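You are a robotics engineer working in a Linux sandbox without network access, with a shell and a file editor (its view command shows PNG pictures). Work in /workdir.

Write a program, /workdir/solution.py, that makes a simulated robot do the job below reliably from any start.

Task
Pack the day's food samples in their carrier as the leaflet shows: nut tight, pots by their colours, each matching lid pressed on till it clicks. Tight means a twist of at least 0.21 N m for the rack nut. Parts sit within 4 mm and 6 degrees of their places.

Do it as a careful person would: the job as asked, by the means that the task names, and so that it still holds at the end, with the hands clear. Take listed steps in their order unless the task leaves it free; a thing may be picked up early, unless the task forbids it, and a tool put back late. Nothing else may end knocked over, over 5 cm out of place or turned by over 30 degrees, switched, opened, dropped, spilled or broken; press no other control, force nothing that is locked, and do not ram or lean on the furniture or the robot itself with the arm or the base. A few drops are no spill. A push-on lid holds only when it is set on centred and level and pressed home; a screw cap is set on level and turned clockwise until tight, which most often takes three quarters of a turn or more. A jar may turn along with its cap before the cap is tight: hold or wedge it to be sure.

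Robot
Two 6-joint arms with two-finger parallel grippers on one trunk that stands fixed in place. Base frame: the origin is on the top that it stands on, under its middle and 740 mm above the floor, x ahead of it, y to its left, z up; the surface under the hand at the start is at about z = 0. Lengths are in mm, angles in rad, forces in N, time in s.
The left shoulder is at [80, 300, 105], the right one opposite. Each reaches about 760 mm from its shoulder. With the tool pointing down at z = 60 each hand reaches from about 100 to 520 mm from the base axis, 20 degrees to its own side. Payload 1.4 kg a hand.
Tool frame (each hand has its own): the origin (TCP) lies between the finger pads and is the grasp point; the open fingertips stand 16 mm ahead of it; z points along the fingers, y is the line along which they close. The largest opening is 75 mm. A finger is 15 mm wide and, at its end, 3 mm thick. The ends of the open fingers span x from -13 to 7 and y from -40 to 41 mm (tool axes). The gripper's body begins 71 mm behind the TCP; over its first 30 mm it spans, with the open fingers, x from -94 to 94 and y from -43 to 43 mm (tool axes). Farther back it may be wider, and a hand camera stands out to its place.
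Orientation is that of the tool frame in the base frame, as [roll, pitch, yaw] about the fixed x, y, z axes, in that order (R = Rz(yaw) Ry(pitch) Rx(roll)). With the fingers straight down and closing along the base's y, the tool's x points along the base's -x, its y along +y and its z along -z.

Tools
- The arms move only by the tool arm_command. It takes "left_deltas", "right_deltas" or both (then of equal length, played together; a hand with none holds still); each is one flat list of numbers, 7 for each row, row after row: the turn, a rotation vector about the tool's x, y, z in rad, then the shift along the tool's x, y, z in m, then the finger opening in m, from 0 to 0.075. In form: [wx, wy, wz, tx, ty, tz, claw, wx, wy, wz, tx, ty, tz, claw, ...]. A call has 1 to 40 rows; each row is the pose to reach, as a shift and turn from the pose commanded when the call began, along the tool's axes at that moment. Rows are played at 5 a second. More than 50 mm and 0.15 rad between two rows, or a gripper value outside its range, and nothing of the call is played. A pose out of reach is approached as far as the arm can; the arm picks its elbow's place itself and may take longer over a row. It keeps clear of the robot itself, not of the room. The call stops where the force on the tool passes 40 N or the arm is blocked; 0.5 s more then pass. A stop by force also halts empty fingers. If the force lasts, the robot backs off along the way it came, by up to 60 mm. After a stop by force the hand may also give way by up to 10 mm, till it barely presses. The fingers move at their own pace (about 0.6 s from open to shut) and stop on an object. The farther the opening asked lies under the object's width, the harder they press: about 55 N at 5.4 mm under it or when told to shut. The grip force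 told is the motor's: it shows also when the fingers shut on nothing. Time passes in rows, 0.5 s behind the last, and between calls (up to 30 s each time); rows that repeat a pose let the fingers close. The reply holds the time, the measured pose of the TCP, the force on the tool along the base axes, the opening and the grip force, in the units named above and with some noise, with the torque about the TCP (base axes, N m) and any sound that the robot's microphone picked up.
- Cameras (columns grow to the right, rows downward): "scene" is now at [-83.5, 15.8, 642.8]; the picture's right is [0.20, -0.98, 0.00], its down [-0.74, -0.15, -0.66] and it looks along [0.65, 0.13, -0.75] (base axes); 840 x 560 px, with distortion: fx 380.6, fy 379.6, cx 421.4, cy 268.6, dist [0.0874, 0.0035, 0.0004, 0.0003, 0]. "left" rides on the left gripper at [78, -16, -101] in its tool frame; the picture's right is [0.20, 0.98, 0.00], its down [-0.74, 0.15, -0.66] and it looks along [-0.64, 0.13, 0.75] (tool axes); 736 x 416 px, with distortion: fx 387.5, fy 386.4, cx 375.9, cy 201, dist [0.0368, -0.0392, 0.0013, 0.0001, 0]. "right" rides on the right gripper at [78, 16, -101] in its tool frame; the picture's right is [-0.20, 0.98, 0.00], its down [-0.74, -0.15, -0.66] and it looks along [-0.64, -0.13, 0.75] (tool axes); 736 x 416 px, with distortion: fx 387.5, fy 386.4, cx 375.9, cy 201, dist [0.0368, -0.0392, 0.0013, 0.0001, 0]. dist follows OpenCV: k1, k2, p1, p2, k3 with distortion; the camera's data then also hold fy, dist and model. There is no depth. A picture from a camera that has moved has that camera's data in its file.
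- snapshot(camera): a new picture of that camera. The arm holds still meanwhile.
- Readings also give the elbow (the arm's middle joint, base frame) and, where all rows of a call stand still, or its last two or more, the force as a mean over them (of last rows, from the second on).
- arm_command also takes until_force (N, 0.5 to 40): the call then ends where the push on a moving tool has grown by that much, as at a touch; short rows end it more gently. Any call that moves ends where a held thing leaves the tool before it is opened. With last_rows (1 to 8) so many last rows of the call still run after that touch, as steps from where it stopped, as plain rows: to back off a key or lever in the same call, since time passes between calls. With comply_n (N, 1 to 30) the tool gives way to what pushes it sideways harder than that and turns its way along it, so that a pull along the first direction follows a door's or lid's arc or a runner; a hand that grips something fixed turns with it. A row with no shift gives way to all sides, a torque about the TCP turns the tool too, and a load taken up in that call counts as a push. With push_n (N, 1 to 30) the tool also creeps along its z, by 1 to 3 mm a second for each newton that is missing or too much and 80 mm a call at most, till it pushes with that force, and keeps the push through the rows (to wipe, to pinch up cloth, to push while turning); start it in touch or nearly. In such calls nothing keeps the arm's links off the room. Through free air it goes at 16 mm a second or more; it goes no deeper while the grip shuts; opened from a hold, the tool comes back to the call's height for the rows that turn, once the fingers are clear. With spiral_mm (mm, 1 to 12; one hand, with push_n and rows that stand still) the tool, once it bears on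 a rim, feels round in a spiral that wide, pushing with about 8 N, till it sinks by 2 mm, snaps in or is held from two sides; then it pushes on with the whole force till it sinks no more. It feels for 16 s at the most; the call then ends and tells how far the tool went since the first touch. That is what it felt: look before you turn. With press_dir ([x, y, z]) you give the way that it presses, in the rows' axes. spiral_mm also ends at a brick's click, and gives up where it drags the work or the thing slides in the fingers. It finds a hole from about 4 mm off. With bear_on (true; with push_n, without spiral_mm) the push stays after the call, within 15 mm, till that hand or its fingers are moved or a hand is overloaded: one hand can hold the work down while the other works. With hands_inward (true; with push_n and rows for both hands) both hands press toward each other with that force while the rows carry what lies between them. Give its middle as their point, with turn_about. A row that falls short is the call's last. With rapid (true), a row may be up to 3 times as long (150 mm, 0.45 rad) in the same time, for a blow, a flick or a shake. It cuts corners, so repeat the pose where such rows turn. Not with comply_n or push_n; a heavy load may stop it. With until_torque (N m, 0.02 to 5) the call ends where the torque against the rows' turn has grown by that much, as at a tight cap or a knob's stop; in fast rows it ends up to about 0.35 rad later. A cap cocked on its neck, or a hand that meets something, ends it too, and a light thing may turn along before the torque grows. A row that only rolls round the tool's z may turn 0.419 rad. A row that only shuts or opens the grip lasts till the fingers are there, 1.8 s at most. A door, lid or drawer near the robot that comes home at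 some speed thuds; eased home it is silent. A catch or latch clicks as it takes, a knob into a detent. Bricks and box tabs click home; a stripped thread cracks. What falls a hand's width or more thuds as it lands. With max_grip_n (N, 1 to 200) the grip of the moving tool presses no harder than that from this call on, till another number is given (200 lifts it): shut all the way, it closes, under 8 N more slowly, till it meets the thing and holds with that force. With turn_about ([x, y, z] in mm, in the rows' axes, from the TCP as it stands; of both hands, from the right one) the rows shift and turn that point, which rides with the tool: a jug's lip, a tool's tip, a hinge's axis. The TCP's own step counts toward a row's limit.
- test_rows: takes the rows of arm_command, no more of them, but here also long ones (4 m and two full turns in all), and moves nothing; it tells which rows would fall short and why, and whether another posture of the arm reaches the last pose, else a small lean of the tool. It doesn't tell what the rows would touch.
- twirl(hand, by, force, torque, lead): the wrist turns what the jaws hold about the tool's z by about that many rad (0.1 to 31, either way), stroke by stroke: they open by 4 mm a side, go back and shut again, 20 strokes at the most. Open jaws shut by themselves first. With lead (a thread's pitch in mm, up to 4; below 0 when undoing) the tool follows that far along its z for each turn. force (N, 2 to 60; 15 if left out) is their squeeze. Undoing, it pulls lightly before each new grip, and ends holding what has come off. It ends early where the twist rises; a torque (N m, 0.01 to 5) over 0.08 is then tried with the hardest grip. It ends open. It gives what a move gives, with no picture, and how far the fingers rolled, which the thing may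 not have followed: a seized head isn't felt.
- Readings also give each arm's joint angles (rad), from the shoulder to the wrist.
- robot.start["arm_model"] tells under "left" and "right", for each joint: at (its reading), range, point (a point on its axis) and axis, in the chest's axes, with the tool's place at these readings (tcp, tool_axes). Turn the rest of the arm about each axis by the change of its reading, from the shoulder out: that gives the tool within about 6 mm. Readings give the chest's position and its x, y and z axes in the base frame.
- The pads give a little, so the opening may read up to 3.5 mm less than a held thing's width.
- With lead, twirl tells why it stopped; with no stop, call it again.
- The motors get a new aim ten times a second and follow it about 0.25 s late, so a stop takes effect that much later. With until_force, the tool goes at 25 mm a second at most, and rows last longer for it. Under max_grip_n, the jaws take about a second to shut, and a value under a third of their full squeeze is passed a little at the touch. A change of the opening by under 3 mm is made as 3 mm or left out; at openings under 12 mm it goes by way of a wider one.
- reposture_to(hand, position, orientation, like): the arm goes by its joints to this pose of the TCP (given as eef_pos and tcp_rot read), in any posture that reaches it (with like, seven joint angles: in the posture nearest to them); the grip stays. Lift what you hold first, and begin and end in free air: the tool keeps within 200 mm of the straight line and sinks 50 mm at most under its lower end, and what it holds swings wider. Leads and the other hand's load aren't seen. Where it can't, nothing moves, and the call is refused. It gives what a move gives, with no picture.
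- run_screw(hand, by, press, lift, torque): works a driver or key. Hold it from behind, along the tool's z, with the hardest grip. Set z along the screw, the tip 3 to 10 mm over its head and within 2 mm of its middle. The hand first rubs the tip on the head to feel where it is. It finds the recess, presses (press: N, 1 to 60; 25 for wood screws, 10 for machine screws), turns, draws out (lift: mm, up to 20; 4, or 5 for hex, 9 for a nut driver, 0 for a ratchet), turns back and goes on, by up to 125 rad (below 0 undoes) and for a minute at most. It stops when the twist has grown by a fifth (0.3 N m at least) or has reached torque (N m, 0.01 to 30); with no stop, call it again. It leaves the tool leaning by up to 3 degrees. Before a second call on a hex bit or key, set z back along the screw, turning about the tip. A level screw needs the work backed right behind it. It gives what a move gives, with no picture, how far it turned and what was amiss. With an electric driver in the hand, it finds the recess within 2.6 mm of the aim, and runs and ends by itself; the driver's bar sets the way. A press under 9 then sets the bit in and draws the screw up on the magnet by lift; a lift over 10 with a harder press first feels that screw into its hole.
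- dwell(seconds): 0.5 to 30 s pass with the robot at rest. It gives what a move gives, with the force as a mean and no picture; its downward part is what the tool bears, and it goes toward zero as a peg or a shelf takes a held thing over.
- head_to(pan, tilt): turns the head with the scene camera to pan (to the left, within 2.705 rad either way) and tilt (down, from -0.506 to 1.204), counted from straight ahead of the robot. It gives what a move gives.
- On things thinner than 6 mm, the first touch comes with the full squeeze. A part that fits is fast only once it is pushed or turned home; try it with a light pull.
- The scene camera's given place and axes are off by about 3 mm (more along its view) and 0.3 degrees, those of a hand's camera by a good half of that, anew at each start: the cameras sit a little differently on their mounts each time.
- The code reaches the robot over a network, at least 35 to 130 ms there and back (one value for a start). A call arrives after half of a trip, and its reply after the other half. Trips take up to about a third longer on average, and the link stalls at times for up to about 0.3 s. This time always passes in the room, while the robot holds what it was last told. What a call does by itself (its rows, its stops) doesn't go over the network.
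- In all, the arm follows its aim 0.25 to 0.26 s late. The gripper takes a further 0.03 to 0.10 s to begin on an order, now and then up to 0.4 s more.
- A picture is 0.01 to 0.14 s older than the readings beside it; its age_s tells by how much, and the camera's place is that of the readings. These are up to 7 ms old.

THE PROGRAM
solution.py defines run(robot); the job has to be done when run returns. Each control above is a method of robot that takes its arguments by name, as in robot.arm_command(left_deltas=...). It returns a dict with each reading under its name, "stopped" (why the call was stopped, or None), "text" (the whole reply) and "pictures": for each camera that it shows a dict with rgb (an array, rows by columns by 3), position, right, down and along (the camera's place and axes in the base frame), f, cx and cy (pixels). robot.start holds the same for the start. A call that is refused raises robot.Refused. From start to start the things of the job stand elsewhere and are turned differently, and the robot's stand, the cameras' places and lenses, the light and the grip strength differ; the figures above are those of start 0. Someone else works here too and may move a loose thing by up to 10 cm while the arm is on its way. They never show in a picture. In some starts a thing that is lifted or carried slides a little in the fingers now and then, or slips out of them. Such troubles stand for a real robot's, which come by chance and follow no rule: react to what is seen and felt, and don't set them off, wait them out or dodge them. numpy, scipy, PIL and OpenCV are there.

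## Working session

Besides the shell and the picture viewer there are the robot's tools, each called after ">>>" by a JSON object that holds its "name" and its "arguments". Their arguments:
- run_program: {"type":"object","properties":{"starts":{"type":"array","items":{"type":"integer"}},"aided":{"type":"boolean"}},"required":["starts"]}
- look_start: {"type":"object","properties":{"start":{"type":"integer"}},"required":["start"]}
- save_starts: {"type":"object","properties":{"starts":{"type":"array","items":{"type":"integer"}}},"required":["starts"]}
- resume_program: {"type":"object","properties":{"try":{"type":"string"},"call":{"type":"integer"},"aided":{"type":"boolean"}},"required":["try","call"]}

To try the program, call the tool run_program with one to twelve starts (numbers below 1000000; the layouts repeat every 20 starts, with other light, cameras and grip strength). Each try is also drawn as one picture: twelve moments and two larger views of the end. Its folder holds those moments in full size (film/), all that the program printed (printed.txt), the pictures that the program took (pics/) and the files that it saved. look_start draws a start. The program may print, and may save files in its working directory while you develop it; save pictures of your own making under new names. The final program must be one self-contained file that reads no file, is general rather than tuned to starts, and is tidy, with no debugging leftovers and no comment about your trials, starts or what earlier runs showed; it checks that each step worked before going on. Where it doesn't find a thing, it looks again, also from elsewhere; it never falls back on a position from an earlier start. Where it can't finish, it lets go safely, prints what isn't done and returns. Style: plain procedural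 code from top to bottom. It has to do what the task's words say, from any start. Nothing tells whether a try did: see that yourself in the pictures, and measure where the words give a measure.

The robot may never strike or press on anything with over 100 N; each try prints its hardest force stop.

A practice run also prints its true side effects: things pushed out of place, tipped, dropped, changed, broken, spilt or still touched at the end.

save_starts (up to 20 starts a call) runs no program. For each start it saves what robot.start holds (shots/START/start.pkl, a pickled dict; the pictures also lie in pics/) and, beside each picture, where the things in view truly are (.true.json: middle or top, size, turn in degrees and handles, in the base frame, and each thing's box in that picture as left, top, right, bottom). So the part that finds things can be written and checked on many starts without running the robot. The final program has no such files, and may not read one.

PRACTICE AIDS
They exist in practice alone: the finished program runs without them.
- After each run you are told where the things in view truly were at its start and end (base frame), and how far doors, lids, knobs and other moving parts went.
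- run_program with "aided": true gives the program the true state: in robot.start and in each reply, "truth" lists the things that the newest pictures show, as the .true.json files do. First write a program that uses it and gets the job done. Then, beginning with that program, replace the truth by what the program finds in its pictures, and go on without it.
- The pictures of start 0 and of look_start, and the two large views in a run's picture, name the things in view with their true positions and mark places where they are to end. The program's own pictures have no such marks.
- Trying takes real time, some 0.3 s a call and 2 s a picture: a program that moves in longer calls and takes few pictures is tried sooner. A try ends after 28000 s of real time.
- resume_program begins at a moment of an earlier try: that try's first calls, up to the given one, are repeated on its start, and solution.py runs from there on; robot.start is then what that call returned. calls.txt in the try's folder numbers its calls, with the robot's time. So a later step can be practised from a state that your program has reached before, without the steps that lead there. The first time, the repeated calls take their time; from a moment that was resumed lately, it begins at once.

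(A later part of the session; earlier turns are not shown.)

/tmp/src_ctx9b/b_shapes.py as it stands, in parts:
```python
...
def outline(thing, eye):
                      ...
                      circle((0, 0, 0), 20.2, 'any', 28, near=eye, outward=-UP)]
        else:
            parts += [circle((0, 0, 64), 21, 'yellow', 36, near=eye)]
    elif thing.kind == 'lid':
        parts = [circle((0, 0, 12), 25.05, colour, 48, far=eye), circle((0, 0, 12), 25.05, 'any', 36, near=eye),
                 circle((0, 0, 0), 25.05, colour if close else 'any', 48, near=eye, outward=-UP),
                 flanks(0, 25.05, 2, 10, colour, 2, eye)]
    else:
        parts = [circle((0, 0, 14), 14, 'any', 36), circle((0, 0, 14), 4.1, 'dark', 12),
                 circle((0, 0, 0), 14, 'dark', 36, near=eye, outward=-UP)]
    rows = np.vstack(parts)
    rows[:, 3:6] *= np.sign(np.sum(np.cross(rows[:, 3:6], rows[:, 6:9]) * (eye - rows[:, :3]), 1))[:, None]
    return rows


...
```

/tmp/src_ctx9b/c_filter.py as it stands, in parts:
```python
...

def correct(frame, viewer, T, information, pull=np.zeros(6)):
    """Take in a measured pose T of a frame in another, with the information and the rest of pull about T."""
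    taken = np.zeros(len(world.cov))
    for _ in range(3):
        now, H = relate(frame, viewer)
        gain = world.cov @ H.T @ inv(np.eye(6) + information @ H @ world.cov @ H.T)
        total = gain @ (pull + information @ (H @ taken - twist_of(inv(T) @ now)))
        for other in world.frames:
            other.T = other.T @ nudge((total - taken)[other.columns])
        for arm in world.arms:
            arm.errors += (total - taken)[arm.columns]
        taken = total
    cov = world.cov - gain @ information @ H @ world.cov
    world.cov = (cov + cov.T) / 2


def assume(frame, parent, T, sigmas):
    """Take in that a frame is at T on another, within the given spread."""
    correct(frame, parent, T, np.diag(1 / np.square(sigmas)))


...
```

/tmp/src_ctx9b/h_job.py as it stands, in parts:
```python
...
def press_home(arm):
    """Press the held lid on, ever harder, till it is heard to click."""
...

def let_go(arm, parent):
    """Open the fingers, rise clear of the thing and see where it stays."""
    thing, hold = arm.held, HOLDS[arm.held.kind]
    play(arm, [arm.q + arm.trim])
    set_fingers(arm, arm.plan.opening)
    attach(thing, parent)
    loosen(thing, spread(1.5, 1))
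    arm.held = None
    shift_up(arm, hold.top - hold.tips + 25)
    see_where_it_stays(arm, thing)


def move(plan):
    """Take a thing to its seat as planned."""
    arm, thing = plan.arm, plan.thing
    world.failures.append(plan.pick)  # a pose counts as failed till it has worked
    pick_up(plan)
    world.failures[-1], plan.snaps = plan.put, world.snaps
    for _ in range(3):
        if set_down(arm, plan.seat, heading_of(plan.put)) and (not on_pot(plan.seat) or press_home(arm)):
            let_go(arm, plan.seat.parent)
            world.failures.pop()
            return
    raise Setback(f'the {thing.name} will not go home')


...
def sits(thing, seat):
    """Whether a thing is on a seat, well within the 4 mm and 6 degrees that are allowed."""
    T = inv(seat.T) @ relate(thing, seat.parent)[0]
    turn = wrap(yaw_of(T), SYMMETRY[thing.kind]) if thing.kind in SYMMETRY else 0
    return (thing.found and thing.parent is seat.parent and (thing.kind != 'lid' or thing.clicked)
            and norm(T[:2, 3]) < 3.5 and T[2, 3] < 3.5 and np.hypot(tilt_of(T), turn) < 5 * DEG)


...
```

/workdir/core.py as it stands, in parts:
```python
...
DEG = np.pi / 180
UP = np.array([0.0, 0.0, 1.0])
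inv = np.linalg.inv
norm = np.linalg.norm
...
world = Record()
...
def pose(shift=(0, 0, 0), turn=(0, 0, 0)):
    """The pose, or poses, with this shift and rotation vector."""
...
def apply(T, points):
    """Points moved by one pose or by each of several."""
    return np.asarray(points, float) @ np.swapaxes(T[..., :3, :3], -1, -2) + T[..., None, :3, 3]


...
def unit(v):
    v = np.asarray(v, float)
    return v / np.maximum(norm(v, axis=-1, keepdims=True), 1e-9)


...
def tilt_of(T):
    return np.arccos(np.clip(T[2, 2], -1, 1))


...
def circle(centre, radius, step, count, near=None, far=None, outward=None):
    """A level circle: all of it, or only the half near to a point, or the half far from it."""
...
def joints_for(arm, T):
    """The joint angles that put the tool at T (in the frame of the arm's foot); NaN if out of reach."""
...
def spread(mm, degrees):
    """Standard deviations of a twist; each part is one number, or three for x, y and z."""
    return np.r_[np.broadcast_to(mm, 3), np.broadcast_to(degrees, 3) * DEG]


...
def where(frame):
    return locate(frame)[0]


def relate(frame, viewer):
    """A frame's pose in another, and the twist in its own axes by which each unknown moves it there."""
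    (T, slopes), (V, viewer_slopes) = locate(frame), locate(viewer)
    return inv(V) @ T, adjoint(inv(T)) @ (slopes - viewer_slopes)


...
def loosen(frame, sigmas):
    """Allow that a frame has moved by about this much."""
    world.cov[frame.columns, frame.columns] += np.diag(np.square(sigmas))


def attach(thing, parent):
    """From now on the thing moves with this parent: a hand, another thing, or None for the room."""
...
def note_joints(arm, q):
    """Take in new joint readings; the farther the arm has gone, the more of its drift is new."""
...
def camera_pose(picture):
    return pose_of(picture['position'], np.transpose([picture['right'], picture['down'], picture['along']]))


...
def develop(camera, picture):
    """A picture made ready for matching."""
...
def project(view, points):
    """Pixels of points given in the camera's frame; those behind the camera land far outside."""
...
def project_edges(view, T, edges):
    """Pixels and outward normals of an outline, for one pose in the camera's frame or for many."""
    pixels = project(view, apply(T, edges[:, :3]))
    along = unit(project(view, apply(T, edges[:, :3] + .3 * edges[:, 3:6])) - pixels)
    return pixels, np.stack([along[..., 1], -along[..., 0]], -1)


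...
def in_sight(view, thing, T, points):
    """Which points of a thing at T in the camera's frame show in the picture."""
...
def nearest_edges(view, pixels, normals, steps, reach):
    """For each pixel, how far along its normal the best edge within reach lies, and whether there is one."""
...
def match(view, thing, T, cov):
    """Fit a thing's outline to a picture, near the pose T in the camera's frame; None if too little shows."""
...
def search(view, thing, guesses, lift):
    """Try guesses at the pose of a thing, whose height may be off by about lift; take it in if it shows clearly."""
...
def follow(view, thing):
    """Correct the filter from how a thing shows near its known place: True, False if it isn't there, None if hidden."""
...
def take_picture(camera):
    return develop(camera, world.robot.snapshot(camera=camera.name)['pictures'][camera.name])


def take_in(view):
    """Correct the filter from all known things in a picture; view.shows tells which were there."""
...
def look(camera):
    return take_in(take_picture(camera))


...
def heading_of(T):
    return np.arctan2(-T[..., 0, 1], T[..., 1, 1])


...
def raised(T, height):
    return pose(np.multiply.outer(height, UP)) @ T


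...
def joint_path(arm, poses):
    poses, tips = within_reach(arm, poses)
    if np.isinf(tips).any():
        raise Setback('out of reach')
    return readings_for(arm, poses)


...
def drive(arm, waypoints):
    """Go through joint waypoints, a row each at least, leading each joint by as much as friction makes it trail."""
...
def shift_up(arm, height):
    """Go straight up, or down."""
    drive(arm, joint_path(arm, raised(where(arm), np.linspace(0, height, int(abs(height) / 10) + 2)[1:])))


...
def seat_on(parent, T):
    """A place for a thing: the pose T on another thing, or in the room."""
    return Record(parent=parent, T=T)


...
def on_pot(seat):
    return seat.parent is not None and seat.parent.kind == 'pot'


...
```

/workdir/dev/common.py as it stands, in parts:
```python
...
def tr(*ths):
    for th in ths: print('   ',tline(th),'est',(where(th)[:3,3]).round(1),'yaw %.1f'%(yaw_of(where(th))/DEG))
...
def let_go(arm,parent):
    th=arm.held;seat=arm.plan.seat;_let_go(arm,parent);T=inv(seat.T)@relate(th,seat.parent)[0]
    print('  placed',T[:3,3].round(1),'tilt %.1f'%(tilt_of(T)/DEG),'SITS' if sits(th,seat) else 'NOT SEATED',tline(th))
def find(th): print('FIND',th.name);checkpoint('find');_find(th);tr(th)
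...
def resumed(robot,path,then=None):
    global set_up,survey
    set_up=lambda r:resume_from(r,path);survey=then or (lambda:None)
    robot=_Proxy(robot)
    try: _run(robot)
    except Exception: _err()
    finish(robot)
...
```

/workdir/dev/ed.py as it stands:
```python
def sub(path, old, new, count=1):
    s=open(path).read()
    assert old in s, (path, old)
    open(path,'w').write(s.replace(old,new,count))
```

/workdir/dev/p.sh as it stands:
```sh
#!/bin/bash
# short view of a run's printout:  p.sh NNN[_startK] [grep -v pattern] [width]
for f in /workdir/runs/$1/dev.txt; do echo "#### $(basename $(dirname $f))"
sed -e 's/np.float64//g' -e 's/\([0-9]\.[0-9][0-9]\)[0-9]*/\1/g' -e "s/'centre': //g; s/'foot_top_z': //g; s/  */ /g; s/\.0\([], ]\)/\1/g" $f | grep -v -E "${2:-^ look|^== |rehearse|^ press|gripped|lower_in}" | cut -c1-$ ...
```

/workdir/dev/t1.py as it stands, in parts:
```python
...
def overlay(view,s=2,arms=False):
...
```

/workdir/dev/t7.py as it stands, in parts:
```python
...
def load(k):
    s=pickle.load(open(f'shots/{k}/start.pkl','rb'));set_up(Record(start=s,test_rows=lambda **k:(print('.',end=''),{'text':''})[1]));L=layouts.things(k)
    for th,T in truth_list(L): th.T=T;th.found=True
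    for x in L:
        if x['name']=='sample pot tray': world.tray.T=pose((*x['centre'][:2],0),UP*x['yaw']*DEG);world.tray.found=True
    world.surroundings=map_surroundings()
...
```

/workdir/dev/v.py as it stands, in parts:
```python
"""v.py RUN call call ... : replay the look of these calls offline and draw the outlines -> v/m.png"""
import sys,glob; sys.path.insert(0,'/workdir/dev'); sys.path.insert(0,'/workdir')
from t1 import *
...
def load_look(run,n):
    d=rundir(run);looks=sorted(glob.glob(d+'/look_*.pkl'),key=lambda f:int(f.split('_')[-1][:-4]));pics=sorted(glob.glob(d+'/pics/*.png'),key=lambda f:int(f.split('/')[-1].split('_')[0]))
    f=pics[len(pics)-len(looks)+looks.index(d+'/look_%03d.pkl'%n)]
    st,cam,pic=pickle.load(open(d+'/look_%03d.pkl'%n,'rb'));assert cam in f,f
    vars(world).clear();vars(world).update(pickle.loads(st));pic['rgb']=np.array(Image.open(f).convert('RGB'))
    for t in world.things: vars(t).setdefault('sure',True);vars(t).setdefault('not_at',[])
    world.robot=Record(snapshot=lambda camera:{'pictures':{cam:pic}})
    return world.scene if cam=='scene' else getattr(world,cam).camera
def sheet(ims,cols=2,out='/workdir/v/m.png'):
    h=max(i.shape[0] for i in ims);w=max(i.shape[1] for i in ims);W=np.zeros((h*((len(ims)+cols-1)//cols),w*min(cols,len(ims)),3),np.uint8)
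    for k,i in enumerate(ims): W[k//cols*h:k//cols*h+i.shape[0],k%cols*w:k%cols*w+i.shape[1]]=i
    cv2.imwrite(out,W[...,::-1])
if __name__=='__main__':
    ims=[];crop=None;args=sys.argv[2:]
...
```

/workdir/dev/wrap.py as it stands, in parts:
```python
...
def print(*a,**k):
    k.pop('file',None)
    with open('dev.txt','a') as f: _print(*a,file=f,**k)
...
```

```bash
cd /workdir; head -30 dev/t1.py; cat > dev/t30.py <<'E'
"""replay pictures of the clean run 035_start131 on the state of 036"""
import sys,json; sys.path.insert(0,'/workdir/dev'); sys.path.insert(0,'/workdir')
from v import *
vars(world).clear();vars(world).update(pickle.load(open('/workdir/runs/036_start131/state_113.pkl','rb')))
arm=world.left;nut=world.nut
def see(n):
    pic=json.load(open(f'/workdir/runs/035_start131/pics/{n:03d}_left.json'));pic['rgb']=np.array(Image.open(f'/workdir/runs/035_start131/pics/{n:03d}_left.png').convert('RGB'))
    note_joints(arm,joints_for(arm,inv(arm.foot)@camera_pose(pic)@inv(arm.mount)))
    v=take_in(develop(arm.camera,pic));return v
ims=[]
def rep(n,v):
    T,H=relate(nut,arm);s=np.sqrt(np.diag(H@world.cov@H.T))
    print(n,'nut in hand',T[:3,3].round(1),'sd',s[:3].round(1),'nut',where(nut)[:3,3].round(1),'tilt %.1f'%(tilt_of(where(nut))/DEG),'carrier',where(world.carrier)[:3,3].round(1),'rack on carrier',world.rack.T[:3,3].round(1),{k:x for k,x in v.shows.items() if x is False})
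    ims.append(overlay(v,2)[100:500,550:950])
arm.width=41.7
for n in (155,158,160): rep(n,see(n))
attach(nut,arm);loosen(nut,spread(1.5,1));arm.held=nut;arm.width=25.9
for n in (163,165,168,175,178,180):
    loosen(nut,spread(.3,.2));rep(n,see(n))
    if n in(168,180):
        q=arm.q.copy();note_joints(arm,joints_for(arm,inv(arm.foot)@pose([295.5,118.1,118.0],Rotation.from_euler('xyz',[-3.133,-0.419,0.744]).as_rotvec())));print('   seated est',relate(nut,world.carrier)[0][:3,3].round(1))
sheet(ims[1:],4)
E
python dev/t30.py
```

```text
import sys; sys.path.insert(0,'.')
from core import *
import core,pickle,json,time
np.set_printoptions(precision=2,suppress=True,linewidth=200)
FOOD={'lentil':'red','omelette':'blue','salad':'green','custard':'yellow'}
def truth_list(things):
    out=[];k=0
    for t in things:
        n=t['name'];th=None
        if n=='sample carrier': th=world.carrier
        elif n=='cold pack': th=world.packs[k];k+=1
        elif n=='pot rack': th=world.rack
        elif n=='rack nut': th=world.nut
        elif n.endswith('sample pot'): th=world.pots[FOOD[n.split()[0]]]
        elif n.endswith('pot lid'): th=world.lids[n.split()[0]]
        if th: out.append((th,pose((*t['centre'][:2],t['foot_top_z'][0]),(0,0,t['yaw']*DEG))))
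    return out
def overlay(view,s=2,arms=False):
    im=cv2.resize(view.lens['rgb'],None,fx=s,fy=s,interpolation=cv2.INTER_CUBIC)
    def dot(q,c,r=18): cv2.circle(im,tuple(int(round(v)) for v in np.clip((q+.5)*s-.5,-9999,9999)*16),r,c,-1,cv2.LINE_AA,4)
    for th in world.things:
        if not th.found: continue
        T=relate(th,view.camera)[0];E,_=visible_outline(view,th,T)
        if len(E):
            u,n=project_edges(view,T,E);m,ex=nearest_edges(view,u,n,E[:,9],2)
            for q,ok in zip(u,ex&(abs(m)<.9)): dot(q,(0,255,0) if ok else (255,0,255))
    if arms:
        C=where(view.camera);g=np.mgrid[4:im.shape[1]//s:6,4:im.shape[0]//s:6].reshape(2,-1).T.astype(float);L=view.lens
        xy=cv2.undistortPoints(g[:,None],np.array([[L['f'],0,L['cx']],[0,L['fy'],L['cy']],[0,0,1]]),L['dist'])[:,0]
        for q in g[hidden(apply(C,np.c_[xy,np.ones(len(g))]*1500),C[:3,3],view.arms,2.5)]: dot(q,(255,0,0),14)
155 nut in hand [-17.7  -2.6  55.5] sd [0.1 0.1 0.9] nut [231.9 -52.6  12.2] tilt 2.9 carrier [300.9 129.1  -0.1] rack on carrier [ 0.   1.  50.4] {}
158 nut in hand [-8.7 -1.7 32.6] sd [0.1 0.1 0.6] nut [231.7 -52.8  12.1] tilt 2.9 carrier [300.8 128.8  -0.1] rack on carrier [ 0.   1.  50.4] {}
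160 nut in hand [-2.3 -0.4 18.3] sd [0.1 0.1 0.5] nut [231.5 -53.1   6.7] tilt 2.3 carrier [300.9 128.9  -0.1] rack on carrier [ 0.   1.  50.4] {}
163 nut in hand [-1.8 -0.4 17.7] sd [0.2 0.3 0.5] nut [300.2 125.3 135.9] tilt 2.2 carrier [300.9 128.9  -0.1] rack on carrier [-0.   1.1 50.4] {}
165 nut in hand [-1.9 -0.4 17.7] sd [0.2 0.2 0.4] nut [301.2 129.9 118.1] tilt 1.2 carrier [300.9 128.8  -0.1] rack on carrier [-0.   1.1 50.5] {}
168 nut in hand [-1.9 -0.5 17.7] sd [0.2 0.2 0.4] nut [300.4 129.2 110.2] tilt 1.8 carrier [301.  128.8  -0.1] rack on carrier [-0.1  1.1 50.5] {'red lid': False}
   seated est [  0.2  -1.3 102.8]
175 nut in hand [-2.1 -0.3 18. ] sd [0.1 0.2 0.3] nut [299.8 128.7 135.4] tilt 2.1 carrier [298.1 127.8   0.3] rack on carrier [-0.1  1.  50.5] {}
178 nut in hand [-2.3 -0.3 18.1] sd [0.1 0.2 0.3] nut [297.3 128.2 119. ] tilt 1.5 carrier [298.1 127.8   0.3] rack on carrier [-0.1  1.  50.5] {}
180 nut in hand [-2.2 -0.4 18.1] sd [0.1 0.2 0.3] nut [297.7 127.7 111. ] tilt 1.6 carrier [298.2 127.8   0.3] rack on carrier [-0.1  1.1 50.5] {}
   seated est [  1.6  -4.3 102.2]
```

View /workdir/v/m.png

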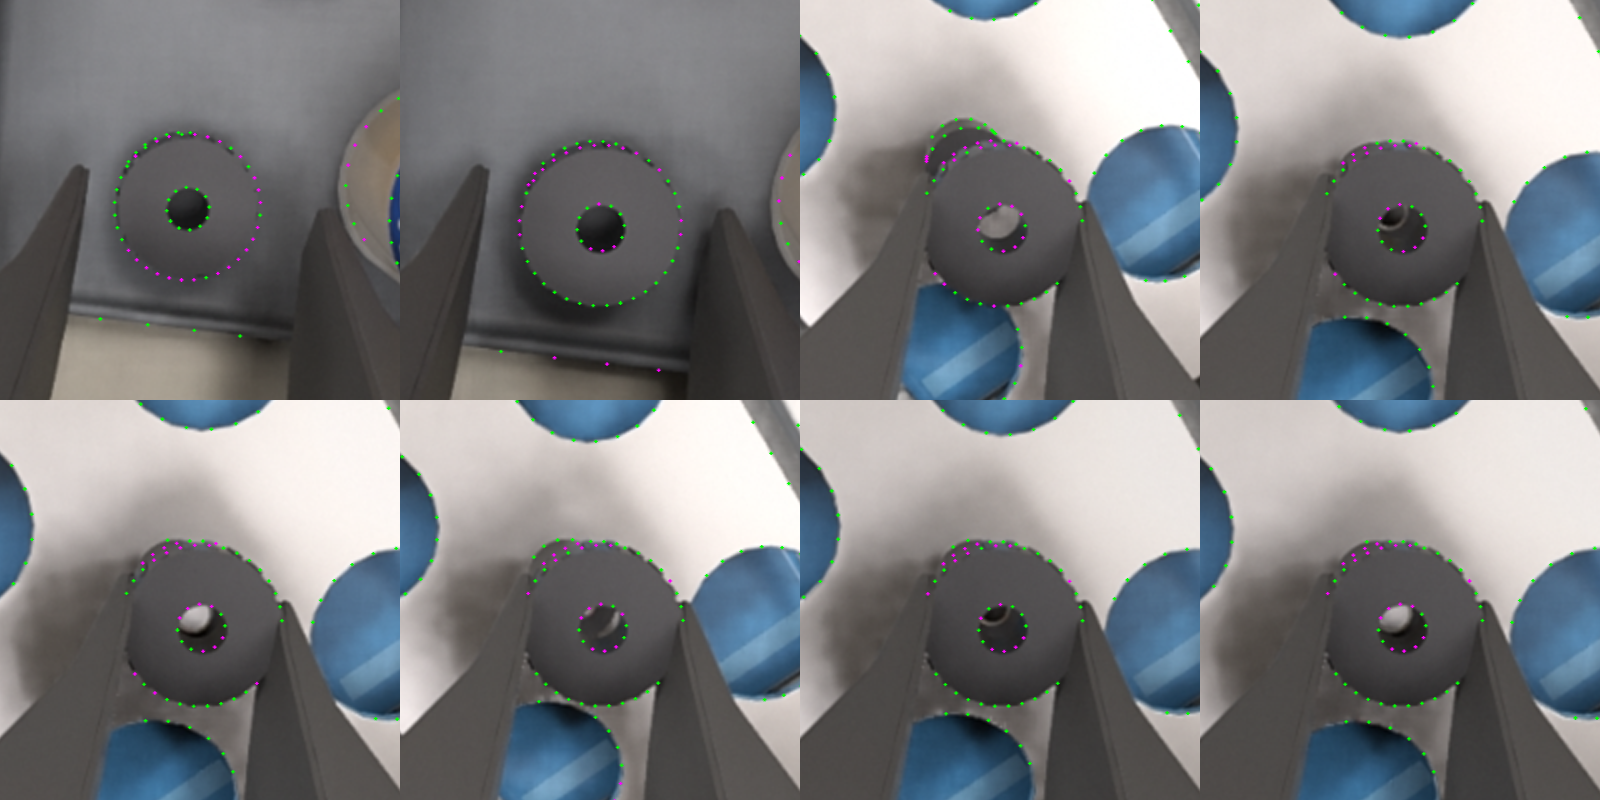

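```bash
cd /workdir; python - <<'E'
import json,glob
for f in glob.glob('shots/0/pics/*scene*.true.json')[:1]:
    for t in json.load(open(f)):
        if 'nut' in str(t): print(t)
E
cat >> dev/t30.py <<'E'
# true in-hand pose: move along the line of sight till the seated height is 98.2
eye=arm.camera.T[:3,3];ray=unit(nut.T[:3,3]+nut.T[:3,2]*14-eye);print('ray in tool',ray,'dist',norm(nut.T[:3,3]+nut.T[:3,2]*14-eye))
ims=[]
for n in (168,163):
  v=see(n);T0=nut.T.copy()
  for d in (0,4.3):
    nut.T=pose(d*ray)@T0;ims.append(overlay(v,6)[600:1300,1900:2600])
  nut.T=T0
sheet(ims,2)
E
python dev/t30.py | tail -1
```

```text
ray in tool [-0.57  0.12  0.81] dist 134.25940913286513
```

View /workdir/v/m.png

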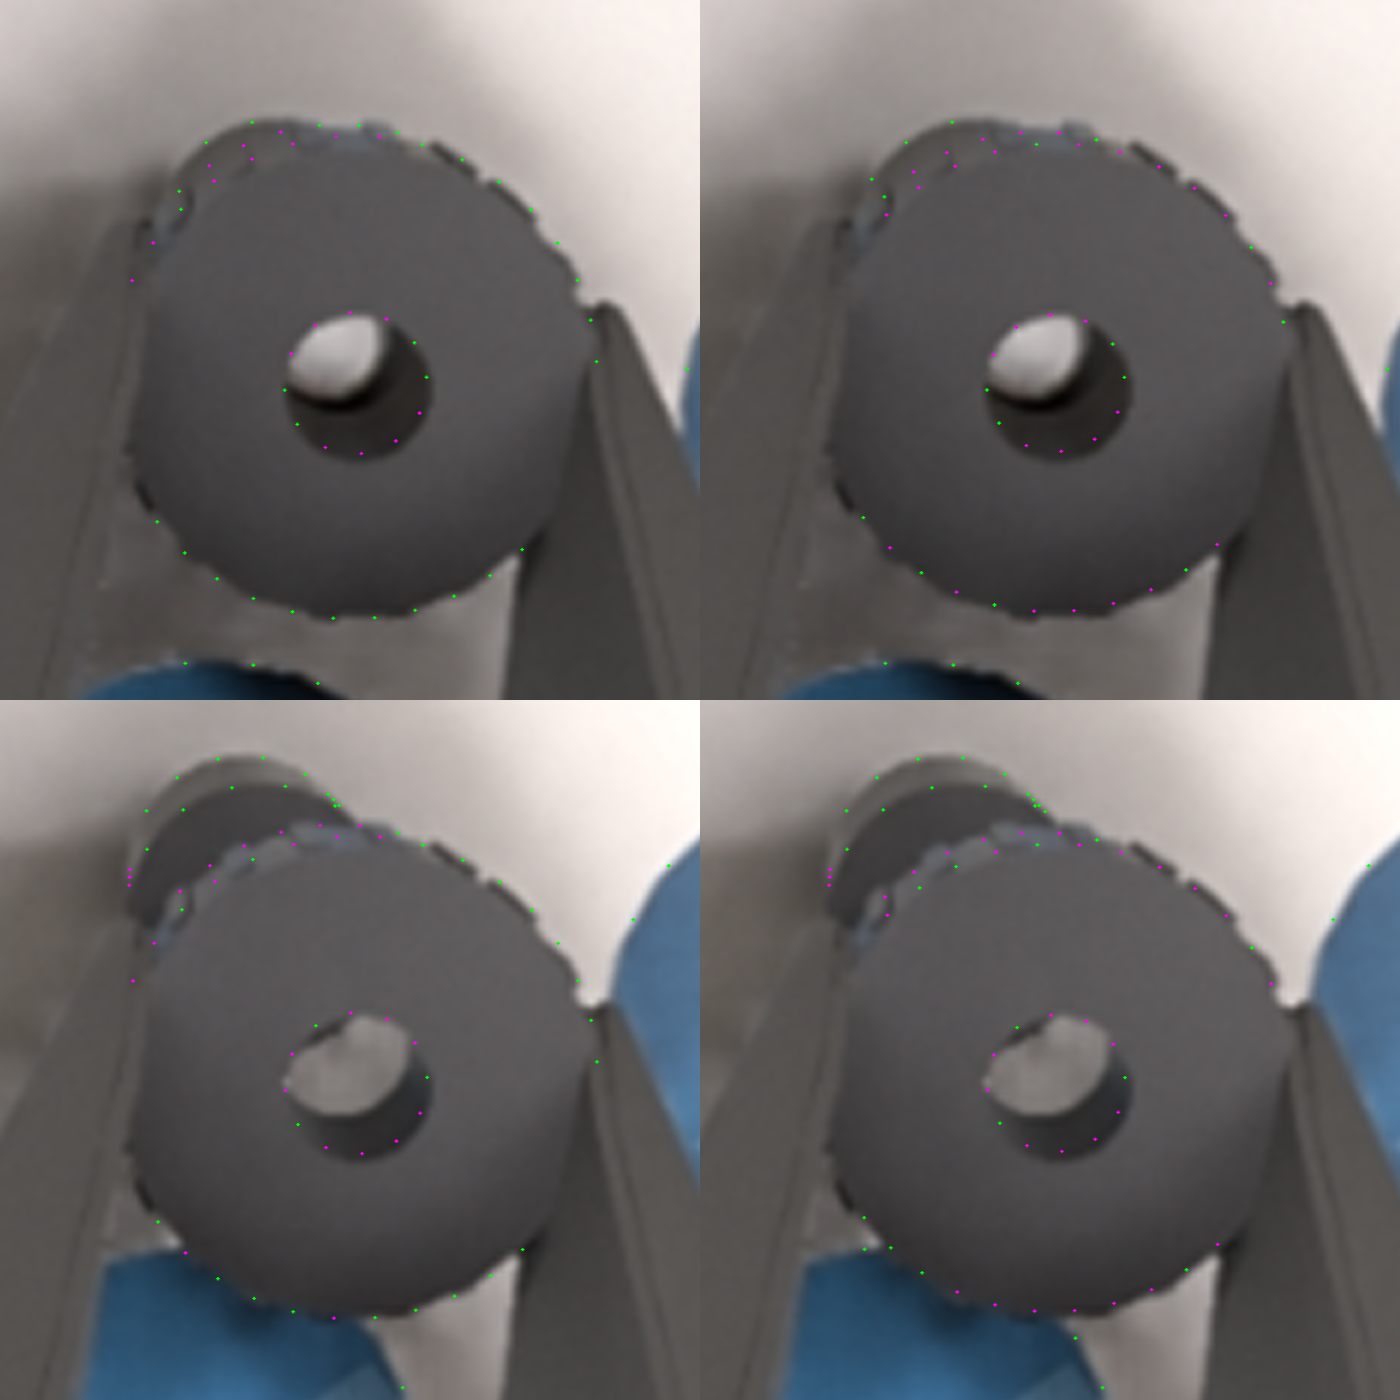

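```bash
cd /workdir; cat > dev/t31.py <<'E'
"""radii of the nut from looks where it is on the stud"""
import sys,re; sys.path.insert(0,'/workdir/dev'); sys.path.insert(0,'/workdir')
from v import *
res={}
ims=[]
for d in sorted(glob.glob('/workdir/runs/03[346]_*')):
    run=d.split('/')[-1];txt=open(d+'/dev.txt').read()
    m=re.search(r'look (\d+) \w+:[^\n]*\n  placed[^\n]*SITS nut',txt)
    if not m: continue
    n0=int(m.group(1));ns=[int(x) for x in re.findall(r'look (\d+) (?:left|right):',txt) if n0<=int(x)<=n0+6][:3]
    for n in ns:
        cam=load_look(run+'' if run.endswith('_x') else run,n) if len(glob.glob('/workdir/runs/%s*'%run))==1 else None
        if cam is None: continue
        nut=world.nut;nut.found=False;v=look(cam);nut.found=True
        T=inv(where(cam))@where(world.carrier)@pose(98.3*UP);eye=inv(T)[:3,3];ang=np.degrees(np.arctan2(norm(eye[:2]),eye[2]-14))
        # edge radius per direction: top circle, hole, foot
        for name,z,r,step in (('top',14,14.2,'any'),('hole',14,4.3,'any'),('foot',0,14.2,'any')):
            E=circle((0,0,z),r,step,48);E[:,3:6]*=np.sign(np.sum(np.cross(E[:,3:6],E[:,6:9])*(eye-E[:,:3]),1))[:,None]
            seen=in_sight(v,nut,T,E[:,:3]);u,nn=project_edges(v,T,E);mis,ex=nearest_edges(v,u,nn,E[:,9],3)
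            per=np.einsum('na,na->n',nn,project(v,apply(T,E[:,:3]+E[:,6:9]))-u)
            c=E[:,6:8]@unit(eye[:2]);s=np.cross(unit(eye[:2]),E[:,6:8])
            for part,sel in (('near',c>.6),('far',c<-.6),('sideL',s>.75),('sideR',s<-.75)):
                k=sel&seen&ex
                if k.sum()>3: res.setdefault((name,part),[]).append((ang,r+np.median(mis[k]/per[k]),ex[sel&seen].mean()))
for k,v in res.items():
    v=np.array(v);print(k,len(v),'r %.2f +- %.2f'%(np.median(v[:,1]),1.48*np.median(abs(v[:,1]-np.median(v[:,1])))),'exists %.2f'%v[:,2].mean(),'angles',np.percentile(v[:,0],[0,50,100]).round())
E
python dev/t31.py 2>&1 | grep -v Deprec | tail -20; grep -o '"name": "rack nut".\{0,300\}' shots/0/*/*.true.json shots/0/*.true.json 2>/dev/null | head -2
```

```text
  c=E[:,6:8]@unit(eye[:2]);s=np.cross(unit(eye[:2]),E[:,6:8])
('top', 'near') 47 r 13.91 +- 0.13 exists 0.91 angles [26. 33. 54.]
('top', 'far') 47 r 14.20 +- 0.16 exists 1.00 angles [26. 33. 54.]
('top', 'sideL') 47 r 14.17 +- 0.13 exists 0.99 angles [26. 33. 54.]
('top', 'sideR') 47 r 14.31 +- 0.16 exists 0.99 angles [26. 33. 54.]
('hole', 'near') 47 r 4.04 +- 0.16 exists 0.91 angles [26. 33. 54.]
('hole', 'far') 47 r 4.47 +- 0.16 exists 0.98 angles [26. 33. 54.]
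('hole', 'sideL') 47 r 4.09 +- 0.14 exists 0.99 angles [26. 33. 54.]
('hole', 'sideR') 47 r 4.29 +- 0.18 exists 0.98 angles [26. 33. 54.]
('foot', 'near') 47 r 13.97 +- 0.11 exists 0.86 angles [26. 33. 54.]
('foot', 'sideL') 47 r 14.19 +- 0.17 exists 0.97 angles [26. 33. 54.]
('foot', 'sideR') 47 r 14.31 +- 0.14 exists 0.96 angles [26. 33. 54.]
shots/0/pics/000_left.true.json:"name": "rack nut", "centre": [237.0, -108.0, 11.0], "size": [28.0, 27.0, 14.0], "yaw": -100.0, "tilt": 0, "foot_top_z": [4.0, 18.0]}, {"name": "red pot lid", "centre": [320.0, -138.0, 10.0], "size": [51.0, 51.0, 12.0], "yaw": -92.0, "tilt": 0, "foot_top_z": [4.0, 16.0]}, {"name": "blue pot lid", "centre": [455.0, -1
shots/0/pics/000_right.true.json:"name": "rack nut", "centre": [237.0, -108.0, 11.0], "size": [28.0, 27.0, 14.0], "yaw": -100.0, "tilt": 0, "foot_top_z": [4.0, 18.0]}, {"name": "red pot lid", "centre": [320.0, -138.0, 10.0], "size": [51.0, 51.0, 12.0], "yaw": -92.0, "tilt": 0, "foot_top_z": [4.0, 16.0]}, {"name": "blue pot lid", "centre": [455.0, -1
```

```bash
cd /workdir; grep -n "assume(" src/*.py; cat dev/ed.py; cat dev/x14.py | head -40; python - <<'E'
import glob,re,collections
st=collections.defaultdict(list)
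for f in glob.glob('runs/03[1-6]_*/dev.txt'):
    kind=None
    for l in open(f):
        m=re.match(r'PLAN (\w+ )?(\w+)',l)
        if l.startswith('PLAN'): kind=[k for k in('pack','rack','nut','pot','lid') if k in l][0]
        m=re.match(r'  lower_in left (-?[\d.]+)',l)
        if m: st[kind].append(float(m.group(1)))
import numpy as np
for k in('nut','lid'):
    h,e=np.histogram(st[k],np.arange(-3,10,.5));print(k,dict(zip(e.tolist(),h.tolist())))
E
```

```text
src/c_filter.py:120:def assume(frame, parent, T, sigmas):
def sub(path, old, new, count=1):
    s=open(path).read()
    assert old in s, (path, old)
    open(path,'w').write(s.replace(old,new,count))

_P=eval(open('/workdir/dev/n.txt').read())
_rng=np.random.default_rng();_dropped=set();_travel=travel;_rows_for=rows_for
def travel(arm,goal):
    global rows_for
    th=arm.held
    if th is None or th.name in _dropped: return _travel(arm,goal)
    _dropped.add(th.name);k=int(_rng.choice([6,7,7,8,9,11,14,18]))
    if _rng.random()>_P.get(th.kind,0): return _travel(arm,goal)
    def rf(arm,commands):
        r=np.array(_rows_for(arm,commands)[arm.name+'_deltas']).reshape(-1,7)[:k];r[k-3:,6]=min(.075,(HOLDS[th.kind].width+8)/1e3)
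        r=np.vstack([r,r[-1:],r[-1:]])
        order(world.robot.arm_command,**{arm.name+'_deltas':r.ravel().tolist()})
        order(world.robot.arm_command,**{arm.name+'_deltas':[0,0,0,0,0,0,0]*5})
        arm.command,arm.tracked=arm.q.copy(),False
        print('DROP',th.name,'row',k,'of',len(commands),'at',where(th)[:3,3].round())
        raise Setback('dropped')
    rows_for=rf
    try: _travel(arm,goal)
    finally: rows_for=_rows_for
nut {-3.0: 0, -2.5: 0, -2.0: 0, -1.5: 1, -1.0: 2, -0.5: 11, 0.0: 12, 0.5: 3, 1.0: 0, 1.5: 0, 2.0: 1, 2.5: 0, 3.0: 0, 3.5: 0, 4.0: 0, 4.5: 0, 5.0: 2, 5.5: 6, 6.0: 8, 6.5: 1, 7.0: 0, 7.5: 0, 8.0: 0, 8.5: 0, 9.0: 0}
lid {-3.0: 0, -2.5: 0, -2.0: 0, -1.5: 0, -1.0: 2, -0.5: 4, 0.0: 21, 0.5: 41, 1.0: 29, 1.5: 3, 2.0: 0, 2.5: 0, 3.0: 1, 3.5: 0, 4.0: 6, 4.5: 3, 5.0: 5, 5.5: 0, 6.0: 0, 6.5: 0, 7.0: 0, 7.5: 0, 8.0: 0, 8.5: 0, 9.0: 0}
```

```bash
cd /workdir; python - <<'E'
import sys; sys.path.insert(0,'dev')
from ed import sub
sub('src/b_shapes.py',"""        parts = [circle((0, 0, 14), 14, 'any', 36), circle((0, 0, 14), 4.1, 'dark', 12),
                 circle((0, 0, 0), 14, 'dark', 36, near=eye, outward=-UP)]""","""        parts = [circle((0, 0, 14), 14.25, 'any', 36), circle((0, 0, 14), 4.25, 'dark', 12),
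                 circle((0, 0, 0), 14.1, 'dark', 36, near=eye, outward=-UP)]""")
sub('src/c_filter.py','''def assume(frame, parent, T, sigmas):
    """Take in that a frame is at T on another, within the given spread."""
    correct(frame, parent, T, np.diag(1 / np.square(sigmas)))


''','')
sub('src/c_filter.py','def correct(frame, viewer, T, information, pull=np.zeros(6)):','def correct(frame, viewer, T, information, pull):')
sub('src/h_job.py','''def let_go(arm, parent):''','''def thread_takes(arm):
    """Turn the held nut a little and pull lightly; tells whether the stud holds it."""
    nut = where(arm.held)
    turns = pose(turn=np.outer(np.arange(0, -16, -5) * DEG, UP))
    drive(arm, joint_path(arm, raised(nut @ turns @ inv(nut) @ where(arm), -3)))
    height = where(arm)[2, 3]
    shift_up(arm, 12)
    return where(arm)[2, 3] < height + 5


def goes_home(arm, seat, heading):
    """One try at seating the held thing.  A nut that seems too high may be on its thread for all that."""
    down = set_down(arm, seat, heading)
    if on_pot(seat):
        return down and press_home(arm)
    return down or (arm.held is world.nut and seat.parent is world.carrier and thread_takes(arm))


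def let_go(arm, parent):''')
sub('src/h_job.py',"""        if set_down(arm, plan.seat, heading_of(plan.put)) and (not on_pot(plan.seat) or press_home(arm)):""","""        if goes_home(arm, plan.seat, heading_of(plan.put)):""")
sub('src/h_job.py',"""            and norm(T[:2, 3]) < 3.5 and T[2, 3] < 3.5 and np.hypot(tilt_of(T), turn) < 5 * DEG)""","""            and norm(T[:2, 3]) < 3.5 and (T[2, 3] < 3.5 or thing is world.nut) and np.hypot(tilt_of(T), turn) < 5 * DEG)""")
E
dev/build.sh; python dev/t30.py | cut -c1-150
cat > dev/x15.py <<'E'

# nut: pretend that it seems too high; first try really off the stud
_tries=[0];_sd=set_down;_tt=thread_takes
def set_down(arm,seat,heading):
    global jiggle
    if arm.held is not world.nut or seat.parent is None: return _sd(arm,seat,heading)
    _tries[0]+=1
    if _tries[0]==1:
        j=jiggle;jiggle=lambda *a:None
        print('RESULT off',_sd(arm,seat_on(seat.parent,seat.T@pose((3,0,0))),heading));jiggle=j
    else: print('RESULT on',_sd(arm,seat,heading))
    return False
def thread_takes(arm):
    z=where(arm)[:3,3].copy();r=_tt(arm);print('TAKES',r,(where(arm)[:3,3]-z).round(1),world.robot.log[-1][3][arm.name+'_force']);look(arm.camera);tr(world.nut,world.carrier);return r
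_so=screw_on
def screw_on():
    print('tight',_so());return False
def run(robot): resumed(robot,'/workdir/runs/036_start131/state_113.pkl')
E
dev/mk.sh dev/x15.py
```

```text
155 nut in hand [-19.2  -2.4  58.2] sd [0.1 0.1 0.8] nut [231.7 -52.8   9.2] tilt 2.5 carrier [300.9 129.   -0.1] rack on carrier [ 0.   1.  50.4] {}
158 nut in hand [-10.1  -1.5  35.1] sd [0.1 0.1 0.6] nut [231.5 -53.    9.2] tilt 2.6 carrier [300.8 128.8  -0.1] rack on carrier [ 0.   1.  50.4] {}
160 nut in hand [-4.2 -0.  21.8] sd [0.1 0.1 0.5] nut [231.1 -53.5   2.8] tilt 1.6 carrier [300.8 128.9  -0.1] rack on carrier [ 0.   1.  50.4] {}
163 nut in hand [-4.2 -0.1 21.7] sd [1.5 1.5 1.6] nut [300.1 124.7 131.3] tilt 1.5 carrier [300.8 128.8  -0.1] rack on carrier [-0.   1.1 50.5] {'nut'
165 nut in hand [-3.5  0.  20.8] sd [0.2 0.2 0.5] nut [301.4 129.5 114.6] tilt 2.0 carrier [300.9 128.8  -0.1] rack on carrier [-0.   1.1 50.5] {}
168 nut in hand [-3.1 -0.2 20.3] sd [0.1 0.2 0.4] nut [300.5 129.  107.3] tilt 1.4 carrier [300.9 128.8  -0.1] rack on carrier [-0.1  1.1 50.5] {'red 
   seated est [-0.  -1.5 99.9]
175 nut in hand [-3.3 -0.  20.5] sd [0.1 0.2 0.4] nut [300.  128.4 132.6] tilt 1.4 carrier [298.1 127.8   0.3] rack on carrier [-0.1  1.  50.5] {}
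178 nut in hand [-3.4 -0.1 20.6] sd [0.1 0.2 0.4] nut [297.7 127.9 116.3] tilt 1.8 carrier [298.2 127.7   0.3] rack on carrier [-0.1  1.  50.5] {'red 
180 nut in hand [-3.2 -0.2 20.5] sd [0.1 0.2 0.4] nut [298.  127.5 108.3] tilt 1.6 carrier [298.2 127.6   0.3] rack on carrier [-0.1  1.1 50.5] {}
   seated est [ 1.5 -4.5 99.6]
ray in tool [-0.57  0.12  0.81] dist 136.95838779515955
```

>>> {"name": "resume_program", "arguments": {"try": "036_start131", "call": 113, "aided": true}}

```text
start 131: the program ran to its end; ended at 635 s after 125 calls; force stops 0; side effects: none; picture: runs/039_start131/film.png
truly, at the start (base frame, mm): sample carrier middle [299.0, 122.0, 53.0], turned 89.0 degrees; cold pack middle [248.0, 368.0, 15.0], turned -88.0 degrees; cold pack middle [320.0, 370.0, 15.0], turned -88.0 degrees; pot rack middle [430.0, 374.0, 33.0], turned -88.0 degrees; lentil sample pot middle [375.0, -189.0, 37.0], turned -88.0 degrees; omelette sample pot middle [243.0, -114.0, 37.0], turned -88.0 degrees; salad sample pot middle [373.0, -109.0, 37.0], turned -88.0 degrees; custard sample pot middle [246.0, -194.0, 37.0], turned -88.0 degrees; rack nut middle [229.0, -59.0, 11.0], turned 3.0 degrees; red pot lid middle [306.0, -71.0, 10.0], turned -88.0 degrees; blue pot lid middle [441.0, -56.0, 10.0], turned -88.0 degrees; green pot lid middle [445.0, -186.0, 10.0], turned -88.0 degrees; yellow pot lid middle [309.0, -156.0, 10.0], turned -88.0 degrees; cold pack tray middle [360.0, 372.0, 6.0], turned -88.0 degrees; red napkin middle [323.0, -395.0, 25.0], its own corners [[270.0, -303.0, 6.0], [270.0, -448.0, 7.0], [350.0, -487.0, 49.0], [384.0, -307.0, 6.0]], 35% lying open; cane basket middle [295.0, -378.0, 20.0], turned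 -90.0 degrees
truly, at the end (base frame, mm): sample carrier middle [299.0, 122.0, 53.0], turned 89.0 degrees; cold pack middle [259.0, 121.0, 21.0], turned -91.0 degrees; cold pack middle [339.0, 120.0, 21.0], turned -91.0 degrees; pot rack middle [298.0, 122.0, 71.0], turned -91.0 degrees; lentil sample pot middle [375.0, -189.0, 37.0], turned -88.0 degrees; omelette sample pot middle [243.0, -114.0, 37.0], turned -88.0 degrees; salad sample pot middle [373.0, -109.0, 37.0], turned -88.0 degrees; custard sample pot middle [246.0, -194.0, 37.0], turned -88.0 degrees; rack nut middle [299.0, 122.0, 98.0], turned -17.0 degrees; red pot lid middle [306.0, -71.0, 10.0], turned -88.0 degrees; blue pot lid middle [441.0, -56.0, 10.0], turned -88.0 degrees; green pot lid middle [445.0, -186.0, 10.0], turned -88.0 degrees; yellow pot lid middle [309.0, -156.0, 10.0], turned -88.0 degrees; red napkin middle [323.0, -395.0, 25.0], its own corners [[270.0, -303.0, 6.0], [270.0, -448.0, 7.0], [350.0, -487.0, 49.0], [384.0, -307.0, 6.0]], 35% lying open; cane basket middle [295.0, -378.0, 20.0], turned -90.0 degrees; cold pack tray middle [360.0, 372.0, 6.0], turned -88.0 degrees
```

```bash
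cd /workdir; dev/p.sh '039*' '^ look|^== |rehearse|^ press'
```

```text
#### 039_start131
PLAN nut left open 42 lean 30 shift -5 z19 pick r388 h 21 put r290 h 5 cost 3.3 tip 0 top 142 
 gripped 26.7
 lower_in left 6.5 off [ 4.5 -2.6 6.5]
 lower_in left 6.5 off [ 4.5 -3.7 6.5]
 lower_in left 6.5 off [ 4.4 -4.2 6.5]
STUCK nut
 nut: true [303, 122] z[105, 120] yaw 16 tilt 2 est [305.1 126.6 105.2] yaw 179.3
RESULT off False
TAKES False [ 3.2 -4.5 11.6] [1.1, 1.1, -2]
 nut: true [306, 117] z[115, 131] yaw 0 tilt 3 est [308. 122. 115.9] yaw 164.2
 carrier: true [299, 122] z[0, 105] yaw 89 tilt 0 est [300.3 127.9 -0.1] yaw 89.2
 lower_in left -0 off [ 0.6 -0.2 -0. ]
RESULT on True
TAKES True [0.5 0.3 0.6] [-1.5, -0.7, -10.4]
 nut: true [299, 122] z[98, 112] yaw 1 tilt 0 est [300.6 127.5 98.2] yaw 165.0
 carrier: true [299, 122] z[0, 105] yaw 89 tilt 0 est [300.2 127.8 -0.1] yaw 89.2
 placed [-0.8 -1. -0.9] tilt 0.5 SITS nut: true [299, 122] z[98, 112] yaw 1 tilt 0
TIGHTEN left 0 204
 twists [0.11, 0.05, 0.06, 0.08, 0.13, 0.07, 0.08, 0.01, 0.06, 0.03, 0.02, 0.07, 0.07, 0.07, 0.08, 0.05, 0.09, 0, 0.09, 0.08, 0.02, 0.06, 0.06, 0.03, 0.04, 0.15, 0.2, 0.52, 0.51] z 90.9 True
 nut: true [299, 122] z[91, 105] yaw -17 tilt 0 est [299.9 128.2 90.8] yaw 167.7
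 carrier: true [299, 122] z[0, 105] yaw 89 tilt 0 est [300.3 127.9 -0.1] yaw 89.1
tight True
Not done: the nut, the pots, the lids
END calls 238 t 635.5 cpu 16
```

```bash
cd /workdir; nproc; cat > dev/t32.py <<'E'
"""nut merits with variants of its outline"""
import sys,re; sys.path.insert(0,'/workdir/dev'); sys.path.insert(0,'/workdir')
from v import *
import multiprocessing as mp
_outline=core.outline
def variant(top,near,hole,foot,holestep='dark'):
    def outline(thing,eye):
        if thing.kind!='nut': return _outline(thing,eye)
        t=circle((0,0,14),top,'any',36);k=(t[:,6:8]@unit(eye[:2])>.5)&(norm(eye[:2])>.35*eye[2]);t[k,:2]*=near/top
        rows=np.vstack([t,circle((0,0,14),hole,holestep,12),circle((0,0,0),foot,'dark',36,near=eye,outward=-UP)])
        rows[:, 3:6] *= np.sign(np.sum(np.cross(rows[:, 3:6], rows[:, 6:9]) * (eye - rows[:, :3]), 1))[:, None]
        return rows
    return outline
V={'old':variant(14,14,4.1,14),'new':variant(14.25,14.25,4.25,14.1),'mid':variant(14.2,14.2,4.25,14),'split':variant(14.25,13.95,4.25,14.0),'anyhole':variant(14.2,14.2,4.25,14,'any')}
def one(d):
    run=d.split('/')[-1];txt=open(d+'/dev.txt').read();out=[]
    a=txt.index('PLAN nut');b=txt.index('twists',a)
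    if len(glob.glob('/workdir/runs/%s*'%run))>1: return out
    for n in [int(x) for x in re.findall(r'look (\d+) (?:left|right):[^\n]*nut',txt[a:b])][:14]:
        cam=load_look(run,n);nut=world.nut;v=take_picture(cam)
        for t in (world.carrier,world.rack): follow(v,t)
        T,H=relate(nut,cam);cov=H@world.cov@H.T+np.diag(spread(.4,.2)**2);row=[]
        for k,f in V.items():
            core.outline=f;m=match(v,nut,T,cov);row.append(m.merit if m else 0)
        core.outline=_outline
        out.append([0 if nut.parent is None else 1 if nut.parent.kind=='hand' else 2]+row)
    return out
if __name__=='__main__':
    with mp.Pool(4) as p: R=np.array(sum(p.map(one,[d for d in sorted(glob.glob('/workdir/runs/03[346]_*')) if 'twists' in open(d+'/dev.txt').read()]),[]))
    for ph,name in enumerate(('tray','hand','stud')):
        r=R[R[:,0]==ph][:,1:];print(name,len(r))
        for k,c in zip(V,r.T): print('  ',k,np.percentile(c,[0,5,25,50]).round(2),'fail',(c<=.5).sum())
E
time python dev/t32.py
```

```text
2
tray 63
   old [0.06 0.67 0.87 0.94] fail 1
   new [0.06 0.72 0.9  0.94] fail 1
   mid [0.05 0.72 0.9  0.94] fail 1
   split [0.04 0.73 0.89 0.94] fail 1
   anyhole [0.06 0.7  0.9  0.94] fail 1
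hand 63
   old [0.77 0.79 0.92 0.96] fail 0
   new [0.77 0.8  0.92 0.96] fail 0
   mid [0.77 0.8  0.91 0.96] fail 0
   split [0.79 0.79 0.91 0.96] fail 0
   anyhole [0.77 0.8  0.91 0.96] fail 0
stud 140
   old [0.39 0.5  0.6  0.66] fail 8
   new [0.32 0.44 0.53 0.6 ] fail 22
   mid [0.32 0.48 0.55 0.63] fail 12
   split [0.32 0.48 0.58 0.66] fail 11
   anyhole [0.32 0.48 0.56 0.65] fail 11
real	0m43.817s
user	1m22.826s
sys	0m1.246s
```

```bash
cd /workdir; python - <<'E'
import sys; sys.path.insert(0,'dev')
from ed import sub
sub('src/b_shapes.py',"""        parts = [circle((0, 0, 14), 14.25, 'any', 36), circle((0, 0, 14), 4.25, 'dark', 12),
                 circle((0, 0, 0), 14.1, 'dark', 36, near=eye, outward=-UP)]""","""        parts = [circle((0, 0, 14), 14.25, 'any', 36, far=eye), circle((0, 0, 14), 14, 'any', 36, near=eye),
                 circle((0, 0, 14), 4.25, 'dark', 12), circle((0, 0, 0), 14, 'dark', 36, near=eye, outward=-UP)]""")
sub('dev/t32.py',"'new':variant(14.25,14.25,4.25,14.1),'mid':variant(14.2,14.2,4.25,14),","'now':_outline,")
E
dev/build.sh; python dev/t32.py; python dev/t30.py | cut -c1-150 | grep -E 'seated|False|nut.$'; python dev/v.py 036_start131 c300,110,450,240 142 166 190
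```

```text
tray 63
   old [0.06 0.67 0.87 0.94] fail 1
   now [0.06 0.74 0.91 0.97] fail 1
   split [0.05 0.73 0.9  0.94] fail 1
   anyhole [0.02 0.72 0.9  0.94] fail 1
hand 63
   old [0.77 0.79 0.92 0.96] fail 0
   now [0.79 0.79 0.92 0.98] fail 0
   split [0.79 0.8  0.91 0.96] fail 0
   anyhole [0.77 0.8  0.91 0.96] fail 0
stud 140
   old [0.39 0.5  0.6  0.66] fail 8
   now [0.36 0.48 0.57 0.66] fail 12
   split [0.34 0.48 0.58 0.66] fail 11
   anyhole [0.32 0.5  0.56 0.65] fail 10
163 nut in hand [-3.6 -0.4 20.6] sd [1.5 1.5 1.5] nut [301.1 127.1 132.7] tilt 0.3 carrier [302.  130.8  -0.1] rack on carrier [ 0.   1.1 50.5] {'nut'
   seated est [-0.3 -1.4 99.1]
   seated est [ 1.2 -4.5 98.7]
142 {'rack': True, 'nut': False}
166 {'rack': True, 'nut': True}
190 {'rack': True, 'nut': True}
```

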